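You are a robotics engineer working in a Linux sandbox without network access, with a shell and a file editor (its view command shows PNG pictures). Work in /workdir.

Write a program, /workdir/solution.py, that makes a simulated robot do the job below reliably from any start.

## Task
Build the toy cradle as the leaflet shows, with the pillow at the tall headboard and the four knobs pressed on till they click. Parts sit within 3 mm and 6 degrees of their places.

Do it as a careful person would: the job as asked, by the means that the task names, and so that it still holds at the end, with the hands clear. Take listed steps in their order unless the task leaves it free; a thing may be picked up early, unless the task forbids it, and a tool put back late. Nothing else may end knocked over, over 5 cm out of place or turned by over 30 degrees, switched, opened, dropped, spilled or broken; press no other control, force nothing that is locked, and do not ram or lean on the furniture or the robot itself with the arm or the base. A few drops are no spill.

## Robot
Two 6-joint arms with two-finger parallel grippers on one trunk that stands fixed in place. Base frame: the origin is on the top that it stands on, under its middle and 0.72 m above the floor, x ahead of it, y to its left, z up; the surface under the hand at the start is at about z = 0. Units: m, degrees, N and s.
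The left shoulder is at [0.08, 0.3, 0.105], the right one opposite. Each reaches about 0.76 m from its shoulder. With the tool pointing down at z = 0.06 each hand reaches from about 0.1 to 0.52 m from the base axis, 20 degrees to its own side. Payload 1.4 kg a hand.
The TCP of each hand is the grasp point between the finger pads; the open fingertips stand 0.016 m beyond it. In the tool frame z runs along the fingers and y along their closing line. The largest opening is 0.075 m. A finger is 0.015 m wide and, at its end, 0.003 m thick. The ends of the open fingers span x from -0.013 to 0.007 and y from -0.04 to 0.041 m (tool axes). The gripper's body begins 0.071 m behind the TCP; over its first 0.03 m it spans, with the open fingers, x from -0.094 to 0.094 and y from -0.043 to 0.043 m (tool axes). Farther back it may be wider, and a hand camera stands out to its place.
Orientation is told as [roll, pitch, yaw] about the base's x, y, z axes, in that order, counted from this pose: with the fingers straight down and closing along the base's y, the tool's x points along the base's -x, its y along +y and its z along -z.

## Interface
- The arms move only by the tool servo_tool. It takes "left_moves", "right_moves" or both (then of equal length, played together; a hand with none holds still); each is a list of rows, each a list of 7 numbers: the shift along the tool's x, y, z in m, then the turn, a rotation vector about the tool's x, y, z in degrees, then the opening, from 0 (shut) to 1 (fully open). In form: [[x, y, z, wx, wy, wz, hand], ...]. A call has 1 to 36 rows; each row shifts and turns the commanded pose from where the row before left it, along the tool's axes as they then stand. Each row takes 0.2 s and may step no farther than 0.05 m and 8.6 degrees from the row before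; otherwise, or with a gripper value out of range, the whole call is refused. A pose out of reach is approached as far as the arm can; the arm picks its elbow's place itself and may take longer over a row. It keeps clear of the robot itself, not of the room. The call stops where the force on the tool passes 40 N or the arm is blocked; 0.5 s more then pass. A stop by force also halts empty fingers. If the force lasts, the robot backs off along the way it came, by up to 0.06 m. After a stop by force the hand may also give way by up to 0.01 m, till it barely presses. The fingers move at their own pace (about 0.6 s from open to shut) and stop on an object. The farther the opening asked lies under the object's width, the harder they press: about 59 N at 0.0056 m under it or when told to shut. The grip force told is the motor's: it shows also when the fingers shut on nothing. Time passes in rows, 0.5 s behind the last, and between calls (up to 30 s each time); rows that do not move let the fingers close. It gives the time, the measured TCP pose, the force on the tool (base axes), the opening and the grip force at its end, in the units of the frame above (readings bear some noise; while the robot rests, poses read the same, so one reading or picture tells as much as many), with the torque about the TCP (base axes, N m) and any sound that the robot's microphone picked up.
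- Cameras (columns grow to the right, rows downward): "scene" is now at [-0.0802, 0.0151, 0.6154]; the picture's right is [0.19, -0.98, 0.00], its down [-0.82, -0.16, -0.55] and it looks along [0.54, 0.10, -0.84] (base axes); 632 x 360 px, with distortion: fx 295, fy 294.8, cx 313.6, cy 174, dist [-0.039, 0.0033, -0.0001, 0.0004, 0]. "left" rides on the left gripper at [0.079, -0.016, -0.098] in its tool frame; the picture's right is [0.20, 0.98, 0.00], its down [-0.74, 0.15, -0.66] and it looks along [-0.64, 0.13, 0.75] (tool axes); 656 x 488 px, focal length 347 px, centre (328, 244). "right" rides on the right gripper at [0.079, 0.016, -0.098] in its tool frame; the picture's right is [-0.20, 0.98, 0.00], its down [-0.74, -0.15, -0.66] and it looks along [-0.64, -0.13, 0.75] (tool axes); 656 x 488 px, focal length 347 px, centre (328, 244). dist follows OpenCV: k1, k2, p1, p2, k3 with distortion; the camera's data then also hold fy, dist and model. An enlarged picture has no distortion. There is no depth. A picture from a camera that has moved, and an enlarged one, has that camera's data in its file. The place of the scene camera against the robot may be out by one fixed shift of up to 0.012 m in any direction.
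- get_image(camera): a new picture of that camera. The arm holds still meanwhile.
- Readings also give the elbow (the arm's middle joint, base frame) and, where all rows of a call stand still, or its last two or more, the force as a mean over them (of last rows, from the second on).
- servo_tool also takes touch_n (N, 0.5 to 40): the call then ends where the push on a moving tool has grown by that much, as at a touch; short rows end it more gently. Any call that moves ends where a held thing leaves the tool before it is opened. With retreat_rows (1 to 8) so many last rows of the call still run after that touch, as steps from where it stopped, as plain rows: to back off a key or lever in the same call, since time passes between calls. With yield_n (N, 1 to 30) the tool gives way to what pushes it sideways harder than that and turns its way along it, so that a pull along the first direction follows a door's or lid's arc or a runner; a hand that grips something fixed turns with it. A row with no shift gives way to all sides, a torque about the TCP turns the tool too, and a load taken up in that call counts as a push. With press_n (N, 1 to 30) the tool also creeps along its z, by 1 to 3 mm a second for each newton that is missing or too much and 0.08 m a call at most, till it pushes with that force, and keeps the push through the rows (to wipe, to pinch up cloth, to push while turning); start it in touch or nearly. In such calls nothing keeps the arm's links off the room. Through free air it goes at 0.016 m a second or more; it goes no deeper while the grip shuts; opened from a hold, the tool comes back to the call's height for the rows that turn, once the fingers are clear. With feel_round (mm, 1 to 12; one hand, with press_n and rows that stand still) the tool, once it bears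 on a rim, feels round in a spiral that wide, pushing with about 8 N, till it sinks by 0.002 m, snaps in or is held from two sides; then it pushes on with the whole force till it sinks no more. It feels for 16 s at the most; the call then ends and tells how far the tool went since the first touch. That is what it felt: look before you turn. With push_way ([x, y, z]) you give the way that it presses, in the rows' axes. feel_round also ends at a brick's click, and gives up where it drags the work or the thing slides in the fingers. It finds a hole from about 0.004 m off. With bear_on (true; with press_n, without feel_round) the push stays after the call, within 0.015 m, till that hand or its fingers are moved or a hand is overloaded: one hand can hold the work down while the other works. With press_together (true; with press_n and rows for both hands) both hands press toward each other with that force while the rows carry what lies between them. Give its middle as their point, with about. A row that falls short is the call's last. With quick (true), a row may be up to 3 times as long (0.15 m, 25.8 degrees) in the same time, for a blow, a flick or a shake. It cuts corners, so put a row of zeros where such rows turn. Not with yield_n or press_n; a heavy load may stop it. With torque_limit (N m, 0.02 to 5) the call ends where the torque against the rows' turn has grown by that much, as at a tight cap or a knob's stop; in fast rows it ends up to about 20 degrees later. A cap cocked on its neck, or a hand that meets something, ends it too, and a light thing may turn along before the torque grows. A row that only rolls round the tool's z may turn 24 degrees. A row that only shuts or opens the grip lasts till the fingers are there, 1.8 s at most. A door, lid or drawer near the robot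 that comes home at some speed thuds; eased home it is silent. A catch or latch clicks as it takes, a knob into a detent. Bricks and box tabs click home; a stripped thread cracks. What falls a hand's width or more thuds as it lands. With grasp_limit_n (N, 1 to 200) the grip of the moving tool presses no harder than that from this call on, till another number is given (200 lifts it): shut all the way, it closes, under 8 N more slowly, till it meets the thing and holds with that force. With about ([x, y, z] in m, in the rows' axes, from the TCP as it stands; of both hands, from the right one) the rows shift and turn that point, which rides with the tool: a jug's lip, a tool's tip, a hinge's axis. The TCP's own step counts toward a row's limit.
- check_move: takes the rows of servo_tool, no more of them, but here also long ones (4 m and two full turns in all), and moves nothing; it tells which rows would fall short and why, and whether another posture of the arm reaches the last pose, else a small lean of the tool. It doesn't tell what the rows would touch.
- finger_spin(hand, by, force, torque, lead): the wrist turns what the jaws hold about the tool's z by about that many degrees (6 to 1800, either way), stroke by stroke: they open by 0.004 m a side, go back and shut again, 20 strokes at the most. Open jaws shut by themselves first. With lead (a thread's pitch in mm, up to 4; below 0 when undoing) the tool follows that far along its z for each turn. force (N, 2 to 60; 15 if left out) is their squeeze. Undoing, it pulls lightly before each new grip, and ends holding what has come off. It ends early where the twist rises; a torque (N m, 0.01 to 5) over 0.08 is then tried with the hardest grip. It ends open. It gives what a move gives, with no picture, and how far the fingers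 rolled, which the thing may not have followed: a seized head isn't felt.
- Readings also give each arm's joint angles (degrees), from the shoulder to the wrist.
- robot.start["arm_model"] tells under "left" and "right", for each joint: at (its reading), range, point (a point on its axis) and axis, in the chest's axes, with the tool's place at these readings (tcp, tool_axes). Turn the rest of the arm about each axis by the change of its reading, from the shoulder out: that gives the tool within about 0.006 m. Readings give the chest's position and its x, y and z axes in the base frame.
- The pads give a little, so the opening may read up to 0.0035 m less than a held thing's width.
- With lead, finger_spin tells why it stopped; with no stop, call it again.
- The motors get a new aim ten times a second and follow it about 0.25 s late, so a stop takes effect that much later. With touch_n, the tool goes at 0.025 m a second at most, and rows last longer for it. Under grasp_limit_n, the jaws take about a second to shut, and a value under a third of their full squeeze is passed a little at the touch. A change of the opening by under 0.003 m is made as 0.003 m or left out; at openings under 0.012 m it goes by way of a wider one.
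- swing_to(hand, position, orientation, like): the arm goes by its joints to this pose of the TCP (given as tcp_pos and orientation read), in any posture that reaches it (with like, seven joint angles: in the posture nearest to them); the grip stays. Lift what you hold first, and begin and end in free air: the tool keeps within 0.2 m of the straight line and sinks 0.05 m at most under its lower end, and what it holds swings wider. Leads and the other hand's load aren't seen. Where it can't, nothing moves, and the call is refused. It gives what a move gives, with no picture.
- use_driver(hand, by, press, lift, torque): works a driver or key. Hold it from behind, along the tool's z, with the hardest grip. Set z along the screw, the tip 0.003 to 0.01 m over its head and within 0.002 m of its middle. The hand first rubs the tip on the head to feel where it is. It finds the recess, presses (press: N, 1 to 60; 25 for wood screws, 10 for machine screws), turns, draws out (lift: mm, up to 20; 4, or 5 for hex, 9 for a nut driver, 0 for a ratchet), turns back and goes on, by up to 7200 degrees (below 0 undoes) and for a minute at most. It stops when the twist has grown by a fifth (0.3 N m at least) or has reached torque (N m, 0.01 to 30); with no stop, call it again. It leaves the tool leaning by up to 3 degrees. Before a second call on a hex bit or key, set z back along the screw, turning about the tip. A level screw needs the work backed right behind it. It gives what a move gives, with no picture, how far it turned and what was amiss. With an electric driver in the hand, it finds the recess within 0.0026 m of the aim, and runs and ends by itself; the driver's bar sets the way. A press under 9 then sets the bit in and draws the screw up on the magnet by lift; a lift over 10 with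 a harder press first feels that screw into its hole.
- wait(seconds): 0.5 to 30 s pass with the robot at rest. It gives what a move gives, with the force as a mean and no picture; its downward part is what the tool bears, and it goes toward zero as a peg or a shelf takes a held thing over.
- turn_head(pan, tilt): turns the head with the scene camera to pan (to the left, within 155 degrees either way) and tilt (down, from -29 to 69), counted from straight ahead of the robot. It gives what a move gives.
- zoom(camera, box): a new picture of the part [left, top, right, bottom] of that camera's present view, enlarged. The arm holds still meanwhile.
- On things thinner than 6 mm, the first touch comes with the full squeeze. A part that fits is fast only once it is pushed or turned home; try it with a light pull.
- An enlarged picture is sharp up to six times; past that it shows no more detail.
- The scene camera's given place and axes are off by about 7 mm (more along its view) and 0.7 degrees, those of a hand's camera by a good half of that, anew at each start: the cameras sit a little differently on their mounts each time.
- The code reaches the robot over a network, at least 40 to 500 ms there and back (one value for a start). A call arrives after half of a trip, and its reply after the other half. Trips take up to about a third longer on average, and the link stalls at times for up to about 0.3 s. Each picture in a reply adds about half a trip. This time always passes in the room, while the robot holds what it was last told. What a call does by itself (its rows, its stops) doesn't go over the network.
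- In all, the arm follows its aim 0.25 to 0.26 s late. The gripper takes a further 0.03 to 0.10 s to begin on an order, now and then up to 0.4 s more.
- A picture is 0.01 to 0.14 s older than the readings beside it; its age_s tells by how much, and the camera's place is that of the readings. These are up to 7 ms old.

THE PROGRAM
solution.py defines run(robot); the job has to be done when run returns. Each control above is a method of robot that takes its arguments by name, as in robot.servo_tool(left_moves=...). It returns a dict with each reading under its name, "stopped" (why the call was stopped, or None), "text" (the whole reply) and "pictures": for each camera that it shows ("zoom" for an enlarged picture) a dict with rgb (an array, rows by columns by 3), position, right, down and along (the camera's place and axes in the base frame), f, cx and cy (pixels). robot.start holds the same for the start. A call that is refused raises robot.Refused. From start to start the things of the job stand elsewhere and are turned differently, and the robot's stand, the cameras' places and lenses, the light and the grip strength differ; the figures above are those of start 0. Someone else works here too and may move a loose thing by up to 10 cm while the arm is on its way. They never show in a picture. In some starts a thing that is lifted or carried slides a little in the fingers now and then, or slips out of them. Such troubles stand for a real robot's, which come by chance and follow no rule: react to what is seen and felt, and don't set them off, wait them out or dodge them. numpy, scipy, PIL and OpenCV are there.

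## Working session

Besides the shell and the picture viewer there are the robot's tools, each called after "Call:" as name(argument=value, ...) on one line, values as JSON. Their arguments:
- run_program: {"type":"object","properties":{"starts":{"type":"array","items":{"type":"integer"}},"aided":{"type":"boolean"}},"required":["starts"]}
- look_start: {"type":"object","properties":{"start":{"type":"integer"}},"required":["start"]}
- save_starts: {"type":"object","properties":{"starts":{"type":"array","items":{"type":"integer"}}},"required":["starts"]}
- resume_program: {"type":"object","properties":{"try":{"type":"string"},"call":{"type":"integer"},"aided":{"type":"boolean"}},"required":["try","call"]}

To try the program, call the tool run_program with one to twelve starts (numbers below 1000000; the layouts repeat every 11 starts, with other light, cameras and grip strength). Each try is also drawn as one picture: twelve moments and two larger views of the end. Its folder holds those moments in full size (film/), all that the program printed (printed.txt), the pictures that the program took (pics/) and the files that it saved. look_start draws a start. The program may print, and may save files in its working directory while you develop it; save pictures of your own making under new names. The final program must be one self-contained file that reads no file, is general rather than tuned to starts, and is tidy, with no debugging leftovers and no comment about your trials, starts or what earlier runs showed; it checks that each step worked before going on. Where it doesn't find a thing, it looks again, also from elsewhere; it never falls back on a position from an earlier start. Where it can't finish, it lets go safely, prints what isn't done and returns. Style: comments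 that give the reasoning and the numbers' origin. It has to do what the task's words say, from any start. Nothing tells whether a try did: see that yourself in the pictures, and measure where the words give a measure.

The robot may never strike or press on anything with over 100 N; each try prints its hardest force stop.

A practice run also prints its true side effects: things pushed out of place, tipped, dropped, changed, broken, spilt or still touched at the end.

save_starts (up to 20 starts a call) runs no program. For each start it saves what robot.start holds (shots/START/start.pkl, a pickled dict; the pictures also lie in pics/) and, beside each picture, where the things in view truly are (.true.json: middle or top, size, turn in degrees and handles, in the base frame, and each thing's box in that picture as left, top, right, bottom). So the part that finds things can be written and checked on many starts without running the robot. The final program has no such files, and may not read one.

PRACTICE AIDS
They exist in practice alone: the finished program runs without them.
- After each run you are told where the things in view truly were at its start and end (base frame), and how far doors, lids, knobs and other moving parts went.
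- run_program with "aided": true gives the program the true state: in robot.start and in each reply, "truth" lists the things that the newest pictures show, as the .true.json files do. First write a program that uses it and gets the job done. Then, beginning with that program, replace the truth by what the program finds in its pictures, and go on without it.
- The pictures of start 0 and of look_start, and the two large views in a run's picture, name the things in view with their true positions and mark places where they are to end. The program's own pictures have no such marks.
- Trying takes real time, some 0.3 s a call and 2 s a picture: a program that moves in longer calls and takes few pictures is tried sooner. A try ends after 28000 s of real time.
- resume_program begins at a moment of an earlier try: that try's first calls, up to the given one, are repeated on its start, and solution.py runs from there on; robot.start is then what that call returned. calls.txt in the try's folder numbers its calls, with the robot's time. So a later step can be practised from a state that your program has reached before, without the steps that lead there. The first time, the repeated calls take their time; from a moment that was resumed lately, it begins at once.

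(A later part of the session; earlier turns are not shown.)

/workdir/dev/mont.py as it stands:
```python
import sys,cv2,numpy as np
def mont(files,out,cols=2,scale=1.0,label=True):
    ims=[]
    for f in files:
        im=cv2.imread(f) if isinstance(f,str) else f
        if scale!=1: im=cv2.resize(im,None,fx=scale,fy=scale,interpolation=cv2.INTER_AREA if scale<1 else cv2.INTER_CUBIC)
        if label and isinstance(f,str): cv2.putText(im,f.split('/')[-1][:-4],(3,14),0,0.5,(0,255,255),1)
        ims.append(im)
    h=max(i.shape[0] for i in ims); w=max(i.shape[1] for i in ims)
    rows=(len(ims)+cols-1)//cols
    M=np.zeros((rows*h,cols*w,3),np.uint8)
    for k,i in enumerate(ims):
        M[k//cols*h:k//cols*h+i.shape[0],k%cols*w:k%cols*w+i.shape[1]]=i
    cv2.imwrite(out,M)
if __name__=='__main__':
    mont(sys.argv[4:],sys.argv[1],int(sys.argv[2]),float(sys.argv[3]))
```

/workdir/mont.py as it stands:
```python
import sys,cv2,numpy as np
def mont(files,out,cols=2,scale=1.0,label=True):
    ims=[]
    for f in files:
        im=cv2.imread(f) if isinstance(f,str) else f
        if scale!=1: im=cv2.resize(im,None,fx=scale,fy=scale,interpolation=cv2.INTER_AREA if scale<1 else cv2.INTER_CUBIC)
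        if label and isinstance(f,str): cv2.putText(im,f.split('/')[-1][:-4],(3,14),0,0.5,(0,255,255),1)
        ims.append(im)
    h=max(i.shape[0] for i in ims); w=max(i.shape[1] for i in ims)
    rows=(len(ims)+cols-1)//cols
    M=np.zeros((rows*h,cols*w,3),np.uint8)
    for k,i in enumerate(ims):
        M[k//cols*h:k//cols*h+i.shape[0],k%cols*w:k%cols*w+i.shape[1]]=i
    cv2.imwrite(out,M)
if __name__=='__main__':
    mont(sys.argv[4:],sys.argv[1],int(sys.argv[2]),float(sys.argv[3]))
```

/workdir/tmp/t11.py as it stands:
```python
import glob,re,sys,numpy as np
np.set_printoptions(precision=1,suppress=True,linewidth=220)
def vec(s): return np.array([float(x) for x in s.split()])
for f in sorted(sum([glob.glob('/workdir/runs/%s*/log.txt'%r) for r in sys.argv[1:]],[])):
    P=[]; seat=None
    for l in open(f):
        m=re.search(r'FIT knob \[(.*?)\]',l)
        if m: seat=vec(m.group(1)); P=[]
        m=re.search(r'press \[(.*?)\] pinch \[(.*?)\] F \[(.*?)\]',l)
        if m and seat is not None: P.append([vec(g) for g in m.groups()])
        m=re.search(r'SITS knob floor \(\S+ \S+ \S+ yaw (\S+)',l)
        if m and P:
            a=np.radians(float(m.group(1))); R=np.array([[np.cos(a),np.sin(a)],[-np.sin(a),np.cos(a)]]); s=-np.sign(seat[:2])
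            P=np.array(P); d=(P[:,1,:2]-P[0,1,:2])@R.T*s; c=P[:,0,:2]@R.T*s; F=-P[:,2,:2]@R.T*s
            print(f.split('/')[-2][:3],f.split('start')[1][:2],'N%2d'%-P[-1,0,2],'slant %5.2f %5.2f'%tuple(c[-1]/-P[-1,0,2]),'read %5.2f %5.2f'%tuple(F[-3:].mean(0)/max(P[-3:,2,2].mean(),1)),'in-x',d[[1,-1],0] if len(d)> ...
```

Call:
run_program(starts=[51,52,53,54])

```text
start 51: the program ran to its end; ended at 2040 s after 759 calls; force stops 0; side effects: none; picture: runs/051_start51/film.png
truly, at the start (base frame, m): cradle floor middle [0.287, -0.144, 0.018], turned 137.0 degrees; headboard middle [0.258, 0.171, 0.054], turned -87.0 degrees; footboard middle [0.261, 0.122, 0.053], turned -87.0 degrees; spindle middle [0.234, 0.07, 0.048], turned -87.0 degrees; spindle middle [0.294, 0.073, 0.048], turned -87.0 degrees; spindle middle [0.237, 0.024, 0.048], turned -87.0 degrees; spindle middle [0.297, 0.027, 0.048], turned -87.0 degrees; cradle mattress middle [0.495, -0.482, 0.013], turned -172.0 degrees; cradle rail middle [0.233, -0.375, 0.005], turned -102.0 degrees; cradle rail middle [0.319, -0.396, 0.005], turned -89.0 degrees; cradle knob middle [0.378, -0.304, 0.012], turned 34.0 degrees; cradle knob middle [0.4, -0.378, 0.012], turned 128.0 degrees; cradle knob middle [0.149, -0.445, 0.012], turned -116.0 degrees; cradle knob middle [0.245, -0.554, 0.012], turned 78.0 degrees; voice drum middle [0.438, 0.285, 0.025], turned -90.0 degrees; steel weight middle [0.438, 0.33, 0.025], turned -90.0 degrees
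truly, at the end (base frame, m): cradle floor middle [0.287, -0.144, 0.018], turned 136.0 degrees; headboard middle [0.226, -0.086, 0.074], turned 136.0 degrees; footboard middle [0.347, -0.202, 0.073], turned -43.0 degrees; spindle middle [0.337, -0.131, 0.068], turned -119.0 degrees; spindle middle [0.297, -0.092, 0.068], turned -104.0 degrees; spindle middle [0.276, -0.196, 0.068], turned -104.0 degrees; spindle middle [0.235, -0.157, 0.068], turned -84.0 degrees; cradle mattress middle [0.287, -0.145, 0.049], turned -44.0 degrees; cradle rail middle [0.256, -0.177, 0.107], turned -44.0 degrees; cradle rail middle [0.317, -0.112, 0.107], turned -44.0 degrees; cradle knob middle [0.378, -0.169, 0.124], turned 51.0 degrees; cradle knob middle [0.316, -0.235, 0.124], turned 144.0 degrees; cradle knob middle [0.195, -0.119, 0.124], turned -55.0 degrees; cradle knob middle [0.257, -0.054, 0.124], turned 69.0 degrees; doll head middle [0.278, 0.725, 0.03], turned -90.0 degrees; doll back middle [0.278, 0.825, 0.012], turned -90.0 degrees
The cradle is built.

start 52: the program ran to its end; ended at 1651 s after 672 calls; force stops 0; side effects: none; picture: runs/051_start52/film.png
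truly, at the start (base frame, m): cradle floor middle [0.34, 0.11, 0.018], turned 92.0 degrees; headboard middle [0.335, 0.409, 0.054], turned -86.0 degrees; footboard middle [0.339, 0.359, 0.053], turned -86.0 degrees; spindle middle [0.312, 0.307, 0.048], turned -86.0 degrees; spindle middle [0.372, 0.311, 0.048], turned -86.0 degrees; spindle middle [0.315, 0.261, 0.048], turned -86.0 degrees; spindle middle [0.375, 0.265, 0.048], turned -86.0 degrees; cradle mattress middle [0.407, -0.217, 0.013], turned 118.0 degrees; cradle rail middle [0.116, 0.15, 0.005], turned 76.0 degrees; cradle rail middle [0.109, -0.07, 0.005], turned -83.0 degrees; cradle knob middle [0.171, -0.059, 0.012], turned 35.0 degrees; cradle knob middle [0.227, -0.192, 0.012], turned 55.0 degrees; cradle knob middle [0.295, -0.304, 0.012], turned 11.0 degrees; cradle knob middle [0.449, -0.331, 0.012], turned 127.0 degrees; peg holder middle [0.34, 0.338, 0.008], turned -86.0 degrees; soother middle [0.388, 0.49, 0.015], turned -90.0 degrees
truly, at the end (base frame, m): cradle floor middle [0.339, 0.11, 0.018], turned 93.0 degrees; headboard middle [0.335, 0.194, 0.074], turned -87.0 degrees; footboard middle [0.343, 0.027, 0.073], turned -88.0 degrees; spindle middle [0.295, 0.081, 0.068], turned -133.0 degrees; spindle middle [0.385, 0.084, 0.068], turned -118.0 degrees; spindle middle [0.382, 0.141, 0.068], turned -102.0 degrees; spindle middle [0.293, 0.137, 0.068], turned -117.0 degrees; cradle mattress middle [0.339, 0.111, 0.049], turned -88.0 degrees; cradle rail middle [0.294, 0.108, 0.107], turned 93.0 degrees; cradle rail middle [0.384, 0.112, 0.107], turned -87.0 degrees; cradle knob middle [0.38, 0.196, 0.124], turned 98.0 degrees; cradle knob middle [0.29, 0.192, 0.124], turned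 103.0 degrees; cradle knob middle [0.388, 0.029, 0.124], turned 59.0 degrees; cradle knob middle [0.298, 0.025, 0.124], turned 172.0 degrees; right doll leg middle [0.22, 0.555, 0.016], turned -90.0 degrees; left doll leg middle [0.296, 0.555, 0.016], turned -90.0 degrees
The cradle is built.

start 53: the program ran to its end; ended at 1976 s after 915 calls; force stops 0; side effects: cradle mattress on the floor; picture: runs/051_start53/film.png
truly, at the start (base frame, m): cradle floor middle [0.334, 0.077, 0.018], turned 171.0 degrees; headboard middle [0.305, 0.368, 0.054], turned -86.0 degrees; footboard middle [0.308, 0.318, 0.053], turned -86.0 degrees; spindle middle [0.281, 0.266, 0.048], turned -86.0 degrees; spindle middle [0.341, 0.27, 0.048], turned -86.0 degrees; spindle middle [0.285, 0.22, 0.048], turned -86.0 degrees; spindle middle [0.344, 0.224, 0.048], turned -86.0 degrees; cradle mattress middle [0.602, -0.307, 0.013], turned -98.0 degrees; cradle rail middle [0.203, -0.214, 0.005], turned 72.0 degrees; cradle rail middle [0.368, -0.158, 0.005], turned -90.0 degrees; cradle knob middle [0.422, -0.211, 0.012], turned -32.0 degrees; cradle knob middle [0.513, -0.22, 0.012], turned 172.0 degrees; cradle knob middle [0.331, -0.364, 0.012], turned 137.0 degrees; cradle knob middle [0.399, -0.312, 0.012], turned 42.0 degrees; peg holder middle [0.309, 0.297, 0.008], turned -86.0 degrees; soother middle [0.438, 0.44, 0.015], turned -90.0 degrees
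truly, at the end (base frame, m): cradle floor middle [0.334, 0.077, 0.018], turned 171.0 degrees; headboard middle [0.251, 0.089, 0.074], turned 171.0 degrees; footboard middle [0.417, 0.064, 0.073], turned 171.0 degrees; spindle middle [0.299, 0.036, 0.068], turned -128.0 degrees; spindle middle [0.369, 0.117, 0.068], turned -114.0 degrees; spindle middle [0.313, 0.125, 0.068], turned -113.0 degrees; spindle middle [0.354, 0.028, 0.068], turned -144.0 degrees; cradle rail middle [0.203, -0.214, 0.005], turned 72.0 degrees; cradle rail middle [0.368, -0.158, 0.005], turned -90.0 degrees; cradle knob middle [0.422, -0.211, 0.012], turned -32.0 degrees; cradle knob middle [0.513, -0.22, 0.012], turned 172.0 degrees; cradle knob middle [0.331, -0.364, 0.012], turned 137.0 degrees; cradle knob middle [0.399, -0.312, 0.012], turned 42.0 degrees; right doll leg middle [0.27, 0.505, 0.016], turned -90.0 degrees; left doll leg middle [0.346, 0.505, 0.016], turned -90.0 degrees
Not done: mattress not fitted, rail not fitted, rail not fitted, knob not fitted, knob not fitted, knob not fitted, knob not fitted; no mattress is to be seen

start 54: the program ran to its end; ended at 1707 s after 678 calls; force stops 0; side effects: none; picture: runs/051_start54/film.png
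truly, at the start (base frame, m): cradle floor middle [0.201, 0.088, 0.018], turned -14.0 degrees; footboard middle [0.246, 0.376, 0.053], turned -68.0 degrees; spindle middle [0.237, 0.318, 0.048], turned -68.0 degrees; spindle middle [0.293, 0.341, 0.048], turned -68.0 degrees; spindle middle [0.255, 0.275, 0.048], turned -68.0 degrees; spindle middle [0.31, 0.298, 0.048], turned -68.0 degrees; cradle mattress middle [0.426, -0.136, 0.013], turned 94.0 degrees; cradle rail middle [0.228, -0.149, 0.005], turned -16.0 degrees; cradle rail middle [0.216, -0.061, 0.005], turned -16.0 degrees; cradle knob middle [0.421, 0.003, 0.012], turned -118.0 degrees; cradle knob middle [0.234, -0.219, 0.012], turned 11.0 degrees; cradle knob middle [0.458, -0.276, 0.012], turned -149.0 degrees; cradle knob middle [0.302, -0.326, 0.012], turned -142.0 degrees; peg holder middle [0.254, 0.356, 0.008], turned -68.0 degrees; soother middle [0.388, 0.49, 0.015], turned -90.0 degrees; parts holder middle [0.388, 0.555, 0.006], turned -90.0 degrees
truly, at the end (base frame, m): cradle floor middle [0.201, 0.088, 0.018], turned -13.0 degrees; headboard middle [0.119, 0.108, 0.074], turned 167.0 degrees; footboard middle [0.282, 0.069, 0.073], turned 167.0 degrees; spindle middle [0.163, 0.051, 0.068], turned -89.0 degrees; spindle middle [0.184, 0.138, 0.068], turned -134.0 degrees; spindle middle [0.218, 0.038, 0.068], turned -88.0 degrees; spindle middle [0.238, 0.126, 0.068], turned -118.0 degrees; cradle mattress middle [0.2, 0.089, 0.049], turned -13.0 degrees; cradle rail middle [0.19, 0.045, 0.107], turned -13.0 degrees; cradle rail middle [0.211, 0.132, 0.107], turned -13.0 degrees; cradle knob middle [0.293, 0.113, 0.124], turned -100.0 degrees; cradle knob middle [0.109, 0.064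, 0.124], turned 84.0 degrees; cradle knob middle [0.272, 0.025, 0.124], turned -101.0 degrees; cradle knob middle [0.13, 0.152, 0.124], turned -53.0 degrees; right doll leg middle [0.22, 0.555, 0.016], turned -90.0 degrees; left doll leg middle [0.296, 0.555, 0.016], turned -90.0 degrees
The cradle is built.
```

```bash
cd /workdir; ./sm 051 | cut -c1-200; python3 tmp/t11.py 051 | cut -c1-160; awk '/PICK mattress/{p=1} p' runs/051_start53/log.txt | head -60 | cut -c1-200
```

```text
== 051_start51 hfssssmrrkkkk worst misfit 0.52 snaps 4 ['759 END clock 2039.2 cpu 110']
    514 !! seize Setback the knob has moved  < PICK knob right cost
    537 >> servo_tool stopped in row 8 (right hand): the held thing left the tool; the commanded pose is now the measured one ['heard: thud', 'stopped in row 8 (right hand): < FIT knob [-84. 45.
    537 !! fit_in Setback stopped in row 8 (right hand): the held thing left the tool; the commanded pose is now the measured one  < FIT knob [-84. 45.
    565 SETDOWN knob (272.6 -390.0 9.4 yaw -30.0 lean 87.0) < SETDOWN knob (272.6 -390.0
    627 !! check_seat Setback the knob doesn't sit right  < FIT knob [ 84.
== 051_start52 hfssssmrrkkkk worst misfit 0.24 snaps 4 ['672 END clock 1650.1 cpu 70']
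    312 !! seize Setback the mattress has moved  < PICK mattress right cost
== 051_start53 hfssss worst misfit 0.38 snaps 0 ['915 END clock 1975.6 cpu 592']
    15 seek floor False (0.0 0.0 0.0 yaw 0.0 lean 0.0) < 
    15 seek leaflet False (0.0 0.0 0.0 yaw 0.0 lean 0.0) < 
    21 seek holder False (0.0 0.0 0.0 yaw 0.0 lean 0.0) < 
    27 seek mattress False (0.0 0.0 0.0 yaw 0.0 lean 0.0) < 
    33 seek rail False (0.0 0.0 0.0 yaw 0.0 lean 0.0) < 
    39 seek rail False (0.0 0.0 0.0 yaw 0.0 lean 0.0) < 
    45 seek knob False (0.0 0.0 0.0 yaw 0.0 lean 0.0) < 
    51 seek knob False (0.0 0.0 0.0 yaw 0.0 lean 0.0) < 
    57 seek knob False (0.0 0.0 0.0 yaw 0.0 lean 0.0) < 
    63 seek knob False (0.0 0.0 0.0 yaw 0.0 lean 0.0) < 
    71 seek floor False (0.0 0.0 0.0 yaw 0.0 lean 0.0) < 
    77 seek holder False (0.0 0.0 0.0 yaw 0.0 lean 0.0) < 
    83 seek mattress False (0.0 0.0 0.0 yaw 0.0 lean 0.0) < 
== 051_start54 hfssssmrrkkkk worst misfit 0.45 snaps 4 ['678 END clock 1706.1 cpu 72']
    336 !! check_seat Setback the mattress doesn't sit right  < FIT mattress [ 0.
    621 !! seize Setback the knob isn't where it was  < PICK knob right cost
051 51 N26 slant  0.08  0.13 read  0.05  0.15 in-x [0.4 4.3] in-y [1.1 1.7 2.3 2.9 3.2 3.4 3.6 3.9 4.1 5. ] dz -5.0
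051 51 N18 slant  0.12  0.14 read  0.06  0.15 in-x [-0.5 -0.2] in-y [1.3 2.1 2.3 2.5 2.8 3. ] dz -1.6
051 51 N18 slant  0.08  0.15 read  0.00  0.06 in-x [0.5 2.8] in-y [-0.  -0.1  0.3  0.2  0.1  0.2] dz -1.1
051 51 N18 slant  0.08  0.15 read  0.08  0.08 in-x [0.4 1.4] in-y [-0.1 -0.2 -0.1 -0.1 -0.  -0.1] dz -1.0
051 52 N14 slant  0.08  0.14 read  0.13  0.06 in-x [0.8 0.9] in-y [1.  1.2 1.4 1.7] dz -0.7
051 52 N20 slant  0.11  0.14 read  0.08  0.04 in-x [ 0.3 -0.2] in-y [1.5 1.8 2.  2.3 2.8 3.3 3.8] dz -2.4
051 52 N20 slant  0.09  0.15 read  0.08  0.13 in-x [0.4 1.1] in-y [-0.1 -0.   0.2  0.6  0.3  0.8  0.6] dz -1.0
051 52 N22 slant  0.09  0.14 read  0.06  0.15 in-x [-0.2  0.4] in-y [0.2 0.8 0.9 0.7 1.4 1.6 1.5 1.6] dz -1.8
051 54 N14 slant  0.08  0.14 read  0.12  0.02 in-x [1.5 3.9] in-y [1.1 1.3 1.9 1.9] dz -1.4
051 54 N22 slant  0.08  0.15 read  0.04  0.09 in-x [1.1 4.2] in-y [0.1 0.4 0.3 0.3 0.2 0.1 0.5 0.4] dz -2.7
051 54 N16 slant  0.08  0.14 read  0.07  0.12 in-x [0.7 1. ] in-y [0.8 1.6 2.3 3.1 3.4] dz -2.1
051 54 N14 slant  0.08  0.18 read  0.08  0.08 in-x [0.8 1.6] in-y [-0.5 -0.6 -0.8 -0.8] dz -1.0
 505 PICK mattress right cost 5.7 tilt 30 at [53.   0.  20.5] (595.7 -311.6 -0.1 yaw 81.8 lean 0.0)
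 507       #484 scene sees mattress n=191 sup 0.76 fill 1.00 sur 2.1 [-0.02 -0.15 -0.06  0.03 -0.01 -0.27]
 507       #485 scene sees mattress n=191 sup 0.77 fill 1.00 sur 0.6 +3 [-0.04 -0.25 -0.08  0.02 -0.   -0.47]
 507       #486 scene sees mattress n=191 sup 0.77 fill 1.00 sur 0.6 +15 [-0.03 -0.25 -0.07  0.02 -0.   -0.49]
 508       #487 right sees mattress n=249 sup 0.85 fill 1.00 sur 3.2 [  2.38 -10.88  -1.73  -0.07   0.51  -0.04]
 508       #488 right sees mattress n=249 sup 0.85 fill 1.00 sur 3.1 [  2.38 -10.9   -1.76  -0.04   0.53  -0.05]
 508       #489 right sees mattress n=248 sup 0.85 fill 1.00 sur 2.8 [  2.36 -10.91  -1.78  -0.05   0.53  -0.04]
 509       #490 right sees mattress n=247 sup 0.84 fill 1.00 sur 1.4 [ 0.01  0.14 -0.2   0.17  0.02 -0.02]
 510     settle err [ 0.01 -0.08  1.52 -0.76 -0.09 -0.02]
 512     settle err [-0.09  0.52 -1.05  0.74  0.06  0.04]
 513       #491 right sees mattress n=276 sup 0.85 fill 1.00 sur 3.6 [ 1.76  0.7   3.55  0.53 -0.08  0.  ]
 514     settle err [ 0.18  0.07 -0.75  0.18  0.11  0.03]
 515       #492 right sees mattress n=258 sup 0.86 fill 1.00 sur 1.3 [ 0.04  0.03 -0.02  0.2  -0.08  0.05]
 516     settle err [ 0.01  0.11  0.75 -0.22 -0.09 -0.04]
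 517       #493 right sees mattress n=258 sup 0.86 fill 1.00 sur 1.3 [-0.06 -0.31  0.51  0.07 -0.04  0.05]
 518     settle err [-0.03  0.02 -0.49  0.4   0.04  0.12]
 519       #494 right sees mattress n=271 sup 0.84 fill 1.00 sur 1.2 [-0.23  0.27 -0.25  0.11 -0.06 -0.02]
 519   home_in left 9.4 miss [ 0.41 -0.08  0.47 -0.09] n 3
 523   lower 9.4 went 9.8 F [0.4 0.2 0.5]
 524    >> servo_tool stopped in row 5 (right hand): the held thing left the tool; the commanded pose is now the measured one ['stopped in row 5 (right hand): the held thing left the tool; the command
 524 !! shut Setback stopped in row 5 (right hand): the held thing left the tool; the commanded pose is now the measured one 
 529 stopover 9.16189654845652
 529 PICK mattress right cost 6.5 tilt 30 at [53.   0.  20.5] (599.9 -308.8 -0.1 yaw 81.9 lean 0.0)
 530    >> servo_tool None ['heard: thud, thud']
 531       #495 scene sees mattress n=195 sup 0.00 fill 0.89 sur 0.0 [ 0. -0. -0.  0. -0. -0.]
 531       #496 scene sees mattress n=195 sup 0.00 fill 0.88 sur 0.6 +3 [ 0.2  -1.63  0.   -0.    0.    0.63]
 531       #497 scene sees mattress n=113 sup 0.00 fill 1.00 sur 2.9 +15 [-18.34 -36.07   0.02   0.     0.01   9.2 ]
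 531       see -> 0.0 mattress
 532       #498 right sees mattress n=182 sup 0.00 fill 0.78 sur 1.2 [-0.4   0.59 -1.79  0.08 -0.18 -0.1 ]
 532       #499 right sees mattress n=195 sup 0.00 fill 0.78 sur 0.6 +3 [-0.53  2.01  0.24  0.01  0.01 -0.38]
 532       #500 right sees mattress n=232 sup 0.11 fill 0.79 sur 2.2 +15 [-17.22 -25.03   0.47   0.04   0.02   7.99]
 532       see -> 0.0 mattress
 533     settle err [-0.11 -0.06  0.61 -0.45 -0.33 -0.11]
 535       #501 right sees mattress n=272 sup 0.00 fill 0.81 sur 0.5 [-0.18  0.48  0.46 -0.03  0.08  0.06]
 535       #502 right sees mattress n=270 sup 0.11 fill 0.81 sur 4.3 +3 [-8.89 -0.85  4.05  0.43  0.08  5.05]
 535       #503 right sees mattress n=241 sup 0.11 fill 0.81 sur 2.0 +15 [-11.02 -21.62   1.61   0.03  -0.15   6.9 ]
 535       see -> 0.0 mattress
 535 !! seize Setback the mattress isn't where it was 
 540       #504 scene sees floor n=145 sup 0.80 fill 0.95 sur 0.5 [ 0.03 -0.03  0.    0.    0.   -0.02]
 540       #505 scene sees holder n=66 sup 1.00 fill 0.96 sur 0.3 [-0.67 -0.46  0.    0.   -0.    0.17]
 540       #506 scene sees rail n=62 sup 0.87 fill 1.00 sur 1.6 [-0.06 -0.17  0.03  0.    0.   -0.01]
 540       #507 scene sees rail n=50 sup 0.76 fill 1.00 sur 0.7 [-0.07 -0.08  0.01  0.    0.   -0.  ]
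 540       #508 scene sees knob n=7 sup 0.00 fill 1.00 sur 0.0 [0. 0. 0. 0. 0. 0.]
 540       see -> None knob
 540       #509 scene sees knob n=6 sup 0.00 fill 1.00 sur 0.0 [0. 0. 0. 0. 0. 0.]
 540       see -> None knob
 540       #510 scene sees knob n=8 sup 1.00 fill 1.00 sur 0.2 [ 0.   -0.03 -0.    0.   -0.    0.44]
 540       see -> None knob
 540       #511 scene sees knob n=6 sup 0.00 fill 1.00 sur 0.0 [0. 0. 0. 0. 0. 0.]
 540       see -> None knob
 540 guess [('0.65', '(511.0 -192.0 0.0 yaw 90.0 lean 0.0)'), ('0.65', '(478.0 -177.0 0.0 yaw 54.0 lean 0.0)'), ('0.65', '(469.0 -132.0 0.0 yaw -6.0 lean 0.0)'), ('0.64', '(649.0 -219.0 0.0 yaw 78.0 l
 540 guess [('0.67', '(415.0 -120.0 0.0 yaw 0.0 lean 0.0)'), ('0.66', '(451.0 -174.0 0.0 yaw 66.0 lean 0.0)'), ('0.64', '(607.0 -207.0 0.0 yaw 78.0 lean 0.0)'), ('0.63', '(421.0 -150.0 0.0 yaw 24.0 le
 540 guess [('0.66', '(466.0 -177.0 0.0 yaw 60.0 lean 0.0)'), ('0.65', '(628.0 -213.0 0.0 yaw 78.0 lean 0.0)'), ('0.64', '(502.0 -186.0 0.0 yaw 96.0 lean 0.0)'), ('0.62', '(436.0 -123.0 0.0 yaw -6.0 l
 541       #512 scene sees mattress n=267 sup 0.14 fill 0.94 sur 0.7 [-1.79  4.36  0.   -0.    0.   -9.35]
 541       #513 scene sees mattress n=267 sup 0.02 fill 0.65 sur 0.3 [-0.53 -2.27 -0.   -0.   -0.    4.19]
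 541       #514 scene sees mattress n=240 sup 0.12 fill 0.97 sur 2.6 [ -1.63  14.4   -2.67  19.43   0.89 -11.32]
 541       #515 scene sees mattress n=283 sup 0.01 fill 0.68 sur 2.3 [ -4.98 -17.7   -7.66   1.79  -2.85 -12.66]
 542       #516 scene sees mattress n=253 sup 0.06 fill 0.92 sur 1.9 [ -6.25 -17.25   0.    -0.    -0.     8.48]
 542       #517 scene sees mattress n=285 sup 0.04 fill 0.68 sur 0.6 [ 3.31 -1.19 -0.   -0.    0.    5.23]
 542       #518 scene sees mattress n=257 sup 0.11 fill 0.96 sur 3.4 [-5.68 -5.26  0.98 25.12 -2.54 21.05]
```

View /workdir/runs/051_start53/film.png

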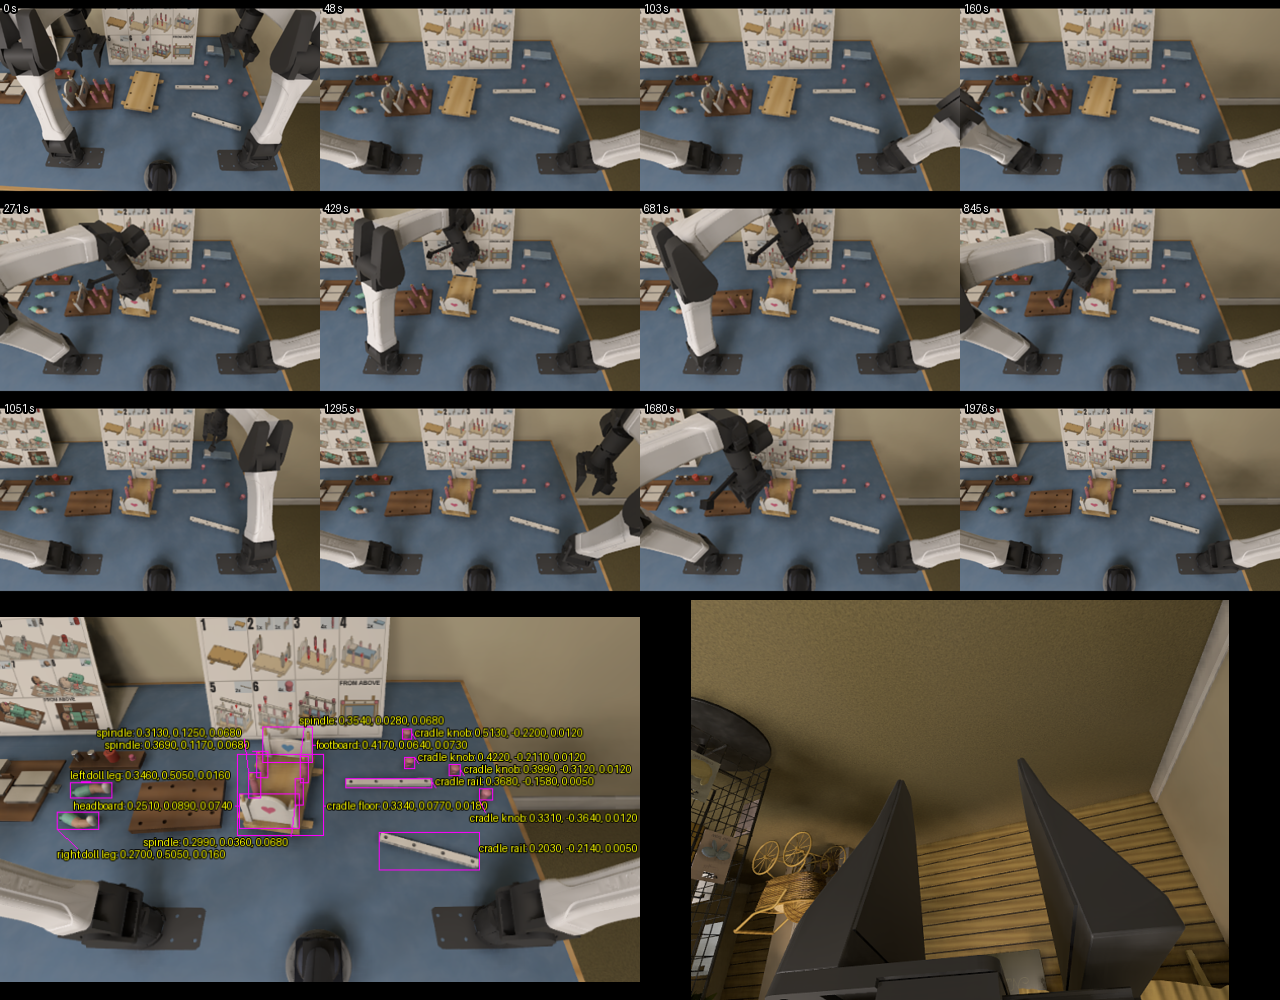

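```bash
cd /workdir && grep -n "^ 524" runs/051_start53/log.txt | cut -c1-420; head -34 runs/051_start53/log.txt | cut -c1-190; grep -n "seek.*True" runs/051_start53/log.txt | head -12; grep -c "left the tool" runs/0[34]*/log.txt | grep -v ":0" | tr '\n' ' '; grep -h "!! shut" runs/0[2345]*/log.txt | cut -c1-120
```

```text
742: 524    >> servo_tool stopped in row 5 (right hand): the held thing left the tool; the commanded pose is now the measured one ['stopped in row 5 (right hand): the held thing left the tool; the commanded pose is now the measured one']
743: 524 !! shut Setback stopped in row 5 (right hand): the held thing left the tool; the commanded pose is now the measured one 
   3       #1 left sees left n=85 sup 1.00 fill 0.98 sur 1.7 [-1.69 -0.02  4.    0.28 -0.09 -0.18]
   5       #2 right sees right n=94 sup 0.97 fill 0.97 sur 2.5 [ 1.31  1.31 -7.36  0.23 -0.19 -0.29]
   9 guess [('0.73', '(340.0 81.0 0.0 yaw 168.0 lean 0.0)'), ('0.69', '(241.0 -513.0 0.0 yaw 102.0 lean 0.0)'), ('0.68', '(298.0 84.0 0.0 yaw 84.0 lean 0.0)'), ('0.64', '(-17.0 -513.0 0.0 ya
  10       #3 scene sees floor n=289 sup 0.99 fill 1.00 sur 2.7 [14.26  7.94 33.21  0.25  0.35  3.36]
  11       #4 scene sees floor n=218 sup 0.50 fill 1.00 sur 2.8 [-11.85  11.42  -0.12  -0.58   0.06 -11.6 ]
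  12       #5 scene sees floor n=296 sup 0.37 fill 0.63 sur 2.3 [-29.75  -7.12  -8.28  -0.18   0.24  -2.63]
  13       #6 scene sees floor n=85 sup 0.54 fill 1.00 sur 1.5 [-5.49  2.08 12.17 -0.01  0.35  5.88]
  14       #7 scene sees floor n=239 sup 0.99 fill 1.00 sur 5.1 [63.29  9.18 33.57  0.28  0.34  3.36]
  15       #8 scene sees floor n=77 sup 0.61 fill 1.00 sur 3.1 [-35.55   0.86  29.87  -0.16   1.09   0.02]
  15 seek floor False (0.0 0.0 0.0 yaw 0.0 lean 0.0)
  15 guess [('0.60', '(532.0 24.0 0.0 yaw 0.0 lean 0.0)'), ('0.56', '(529.0 108.0 0.0 yaw 0.0 lean 0.0)'), ('0.52', '(553.0 738.0 0.0 yaw 0.0 lean 0.0)'), ('0.48', '(529.0 201.0 0.0 yaw 0.0 
  15       #9 scene sees leaflet n=99 sup 1.00 fill 0.95 sur 3.3 [-36.85  25.4   40.55  -0.07  -0.81   1.17]
  15       #10 scene sees leaflet n=99 sup 1.00 fill 0.95 sur 3.8 [-33.99 -58.4   40.7   -0.31  -0.82   0.89]
  15       #11 scene sees leaflet n=30 sup 1.00 fill 0.78 sur 1.0 [-6.86 23.73  7.19  0.2  -0.07  0.96]
  15 seek leaflet True (549.8 754.9 0.0 yaw 0.8 lean 0.0)
  15 guess [('0.60', '(529.0 18.0 0.0 yaw 0.0 lean 0.0)'), ('0.55', '(526.0 102.0 0.0 yaw 0.0 lean 0.0)'), ('0.48', '(526.0 204.0 0.0 yaw -6.0 lean 0.0)'), ('0.46', '(526.0 -66.0 0.0 yaw 0.0
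  15       #12 scene sees leaflet n=99 sup 1.00 fill 0.95 sur 3.4 [-32.68  24.97  36.03  -0.43  -0.66   0.84]
  15       #13 scene sees leaflet n=99 sup 1.00 fill 0.95 sur 3.8 [-29.84 -58.88  36.19  -0.58  -0.66   0.65]
  15       #14 scene sees leaflet n=86 sup 0.42 fill 0.76 sur 3.5 [-35.24  39.23  32.24   0.25  -0.51   7.8 ]
  15       #15 scene sees leaflet n=99 sup 1.00 fill 0.95 sur 5.6 [-29.53 108.85  35.88  -0.29  -0.68   1.  ]
  15       #16 scene sees leaflet n=96 sup 0.29 fill 0.86 sur 3.8 [ 18.11  90.23 -12.89   0.72   0.11 -16.1 ]
  15       #17 scene sees leaflet n=28 sup 0.32 fill 0.51 sur 0.5 [11.5   1.63  0.89  0.03 -0.05 -1.66]
  15 seek leaflet False (0.0 0.0 0.0 yaw 0.0 lean 0.0)
  15 guess [('0.65', '(316.0 303.0 0.0 yaw 96.0 lean 0.0)'), ('0.48', '(268.0 261.0 0.0 yaw 168.0 lean 0.0)'), ('0.48', '(319.0 198.0 0.0 yaw -90.0 lean 0.0)'), ('0.47', '(322.0 258.0 0.0 ya
  16       #18 scene sees holder n=416 sup 0.91 fill 0.86 sur 2.6 [-10.75  15.2   25.69  -0.34   0.56  -2.14]
  16       #19 scene sees holder n=418 sup 0.22 fill 0.44 sur 3.9 [ 2.43 -6.64 13.38  1.85 -0.86 -2.3 ]
  17       #20 scene sees holder n=336 sup 0.20 fill 0.33 sur 2.1 [ 6.28 10.45 18.6   0.31  0.74  0.95]
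  17       #21 scene sees holder n=324 sup 0.10 fill 0.24 sur 4.8 [-6.05 -4.41 39.59  0.19 -1.1  13.44]
  18       #22 scene sees holder n=443 sup 0.40 fill 0.58 sur 2.7 [ 11.3  -10.34  27.22   0.36  -0.62   3.8 ]
  18       #23 scene sees holder n=427 sup 0.11 fill 0.33 sur 4.0 [17.58  8.42 21.23 -0.74 -1.53  5.25]
  19       #24 scene sees holder n=408 sup 0.27 fill 0.54 sur 2.4 [-8.75  9.58 13.2  -0.73  0.9  -2.85]
  19       #25 scene sees holder n=420 sup 0.28 fill 0.50 sur 3.0 [ 23.1  -18.48  25.94   0.25  -0.66  -2.26]
  20       #26 scene sees holder n=288 sup 0.07 fill 0.13 sur 1.2 [ -4.17  -4.58 -11.22  -0.26  -0.11  -3.81]
  20       #27 scene sees holder n=305 sup 0.05 fill 0.10 sur 2.5 [-24.    -5.82  -4.27   0.51   1.05  -4.5 ]
15:  15 seek leaflet True (549.8 754.9 0.0 yaw 0.8 lean 0.0)
265: 166 seek mattress True (609.0 -324.5 -0.0 yaw 81.3 lean 0.0)
268: 167 seek rail True (193.6 -221.0 0.0 yaw 71.4 lean 0.0)
271: 168 seek rail True (364.5 -167.2 0.0 yaw 89.9 lean 0.0)
274: 169 seek knob True (326.0 -382.8 0.0 yaw 1.3 lean 0.0)
277: 170 seek knob True (421.7 -223.7 0.0 yaw 0.9 lean 0.0)
280: 171 seek knob True (397.8 -328.9 0.0 yaw 0.6 lean 0.0)
283: 172 seek knob True (517.1 -233.6 0.0 yaw 0.5 lean 0.0)
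335: 191 seek floor True (340.4 77.0 0.0 yaw 170.2 lean 0.0)
339: 192 seek holder True (312.2 298.1 0.1 yaw 93.2 lean 0.1)
runs/030_start23/log.txt:2 runs/030_start26/log.txt:4 runs/038_start40/log.txt:2 runs/038_start41/log.txt:2 runs/038_start42/log.txt:1 runs/038_start43/log.txt:2 runs/043_start44/log.txt:5 runs/043_start45/log.txt:2 runs/043_start46/log.txt:2 runs/043_start47/log.txt:1 runs/043_start48/log.txt:1 runs/043_start49/log.txt:3 runs/045_start30/log.txt:2 runs/045_start32/log.txt:4 runs/045_start33/log.txt:2 runs/045_start34/log.txt:2 runs/045_start35/log.txt:1 runs/045_start36/log.txt:2  524 !! shut Setback stopped in row 5 (right hand): the held thing left the tool; the commanded pose is now the measured
```

```bash
cd /workdir && ls runs/051_start53/pics | grep png | head -14 | tr '\n' ' '; P=runs/051_start53; python3 mont.py tmp/m.png 2 1 $P/pics/000_scene.png $(ls $P/pics/*zoom.png | head -1) $P/fits/003.jpg $P/fits/004.jpg
```

```text
000_left.png 000_right.png 000_scene.png 002_scene.png 003_left.png 005_right.png 011_zoom.png 012_zoom.png 013_zoom.png 014_zoom.png 015_zoom.png 016_zoom.png 017_zoom.png 018_zoom.png 
```

View /workdir/tmp/m.png

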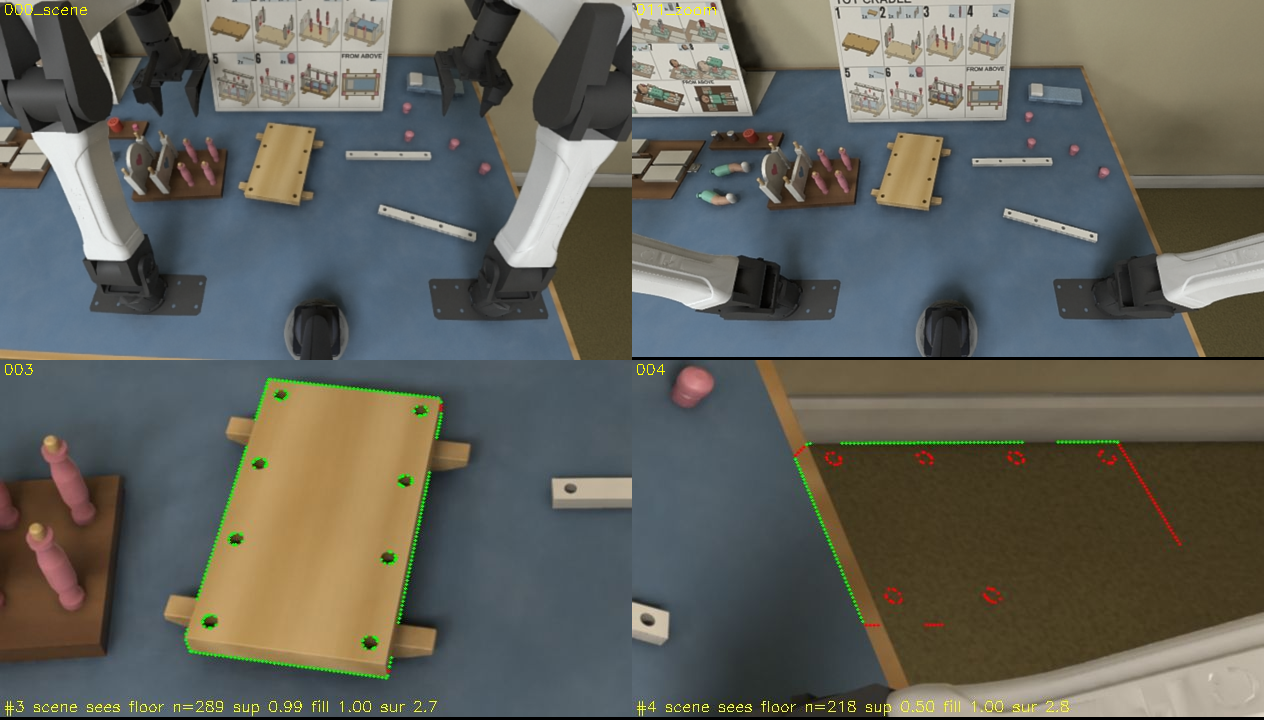

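```bash
cd /workdir && grep -n -A10 "def plausible" tmp/src_v8/f_world.py tmp/src_v7/f_world.py | cut -c1-220; for f in runs/04[35]*/log.txt runs/051*/log.txt; do echo $f $(grep -m1 "scene sees floor" $f | cut -c10-) $(grep -m1 "seek floor" $f); done
```

```text
tmp/src_v8/f_world.py:159:    def plausible(self, fit, thing):
tmp/src_v8/f_world.py-160-        """Enough of a thing must show, and it can't lie within the table or a known thing, but for pegs in their holes."""
tmp/src_v8/f_world.py-161-        points = skin([Body([solid for solid in body.solids if not solid.detail()], body.pose) for body in fit.moved()])
tmp/src_v8/f_world.py-162-        if len(fit.marks) < 20 or points[:, 2].min() < -4 * MM or fit.exposed(points) < (0.35 if thing.strayed else 0.15):
tmp/src_v8/f_world.py-163-            return False
tmp/src_v8/f_world.py-164-        return all(clearance(points, [other.body()], 0) >= (-3 if other.kind == thing.kind or other is thing.parent else -8) * MM
tmp/src_v8/f_world.py-165-                   for other in self.things if other is not thing)
tmp/src_v8/f_world.py-166-
tmp/src_v8/f_world.py-167-    def confirm(self, camera, thing, places, shot=None):
tmp/src_v8/f_world.py-168-        """Tries a thing at guessed places, each a (parent, poses near each other, doubts) with an enlarged picture of its own.
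tmp/src_v8/f_world.py-169-
--
tmp/src_v7/f_world.py:157:    def plausible(self, fit, thing):
tmp/src_v7/f_world.py-158-        """Enough of a thing must show, and it can't lie within the table or a known thing, but for pegs in their holes."""
tmp/src_v7/f_world.py-159-        points = skin([Body([solid for solid in body.solids if not solid.detail()], body.pose) for body in fit.moved()])
tmp/src_v7/f_world.py-160-        if len(fit.marks) < 20 or points[:, 2].min() < -4 * MM or fit.exposed(points) < (0.35 if thing.strayed else 0.15):
tmp/src_v7/f_world.py-161-            return False
tmp/src_v7/f_world.py-162-        return all(clearance(points, [other.body()], 0) >= (-3 if other.kind == thing.kind or other is thing.parent else -8) * MM
tmp/src_v7/f_world.py-163-                   for other in self.things if other is not thing)
tmp/src_v7/f_world.py-164-
tmp/src_v7/f_world.py-165-    def confirm(self, camera, thing, places, shot=None):
tmp/src_v7/f_world.py-166-        """Tries a thing at guessed places, each a (parent, poses near each other, doubts) with an enlarged picture of its own.
tmp/src_v7/f_world.py-167-
runs/043_start44/log.txt #3 scene sees floor n=300 sup 0.96 fill 1.00 sur 1.4 [-6.11 -1.13 11.67 -0.46 -0.43 -1.37] 10 seek floor True (340.3 88.3 0.0 yaw -1.4 lean 0.0)
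runs/043_start45/log.txt #3 scene sees floor n=295 sup 1.00 fill 1.00 sur 0.3 [-2.22 0.18 2.31 0.08 -0.02 -0.78] 10 seek floor True (267.4 -180.2 0.0 yaw -0.7 lean 0.0)
runs/043_start46/log.txt #3 scene sees floor n=273 sup 0.99 fill 1.00 sur 0.8 [ 4.23 1.73 4.89 0.18 -0.32 0.28] 10 seek floor True (271.5 87.1 0.0 yaw 168.3 lean 0.0)
runs/043_start47/log.txt #3 scene sees floor n=265 sup 1.00 fill 1.00 sur 1.2 [-0.64 1.06 1.34 -0.55 -0.13 -2.75] 10 seek floor True (266.6 128.4 -0.0 yaw 15.2 lean 0.0)
runs/043_start48/log.txt #3 scene sees floor n=290 sup 1.00 fill 1.00 sur 1.6 [-11.51 -0.89 18.86 -0.08 0.16 0.64] 10 seek floor True (353.8 80.6 0.0 yaw 6.6 lean 0.0)
runs/043_start49/log.txt #3 scene sees floor n=300 sup 1.00 fill 1.00 sur 0.8 [ 0.48 1.3 0.96 -0.16 0.37 0.53] 10 seek floor True (398.9 -275.1 0.0 yaw 0.4 lean 0.0)
runs/045_start30/log.txt #3 scene sees floor n=314 sup 1.00 fill 1.00 sur 0.9 [-1.02 4.22 5.82 -0.32 -0.09 -2.61] 10 seek floor True (349.6 125.0 0.0 yaw 93.4 lean 0.0)
runs/045_start32/log.txt #3 scene sees floor n=272 sup 1.00 fill 1.00 sur 1.7 [ 6.89 3.87 16.24 -0.53 0.02 3.7 ] 10 seek floor True (212.1 93.2 0.0 yaw 165.7 lean 0.0)
runs/045_start33/log.txt #3 scene sees floor n=291 sup 0.97 fill 1.00 sur 1.1 [ 1.8 1.48 -3.06 -0.3 0.41 -1.78] 10 seek floor True (339.4 91.9 0.0 yaw -1.8 lean 0.0)
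runs/045_start34/log.txt #3 scene sees floor n=295 sup 1.00 fill 1.00 sur 1.3 [-1.58 1.75 4.11 0.1 0.62 0.39] 10 seek floor True (273.8 -188.9 0.0 yaw 0.3 lean 0.0)
runs/045_start35/log.txt #3 scene sees floor n=282 sup 1.00 fill 1.00 sur 1.5 [ 9.36 2.83 13.21 -0.46 0.36 0.26] 10 seek floor True (266.8 88.1 0.0 yaw 168.3 lean 0.0)
runs/045_start36/log.txt #3 scene sees floor n=264 sup 1.00 fill 1.00 sur 1.4 [-2.16 0.12 3.81 0.61 0.23 -3.08] 10 seek floor True (272.3 126.9 0.0 yaw 15.1 lean 0.0)
runs/051_start51/log.txt #3 scene sees floor n=268 sup 1.00 fill 1.00 sur 1.3 [ 5.56 4.73 9.54 0.55 -0.04 -1.63] 10 seek floor True (298.1 -145.4 0.0 yaw 136.3 lean 0.0)
runs/051_start52/log.txt #3 scene sees floor n=318 sup 1.00 fill 1.00 sur 1.3 [-1.08 8.37 9.15 0.11 -0.52 1.86] 10 seek floor True (350.3 114.5 0.0 yaw 91.9 lean 0.0)
runs/051_start53/log.txt #3 scene sees floor n=289 sup 0.99 fill 1.00 sur 2.7 [14.26 7.94 33.21 0.25 0.35 3.36] 15 seek floor False (0.0 0.0 0.0 yaw 0.0 lean 0.0)
runs/051_start54/log.txt #3 scene sees floor n=272 sup 1.00 fill 1.00 sur 0.6 [ 1.9 0.22 2.57 -0.27 0.11 -1.55] 10 seek floor True (206.8 83.1 0.0 yaw 166.5 lean 0.0)
```

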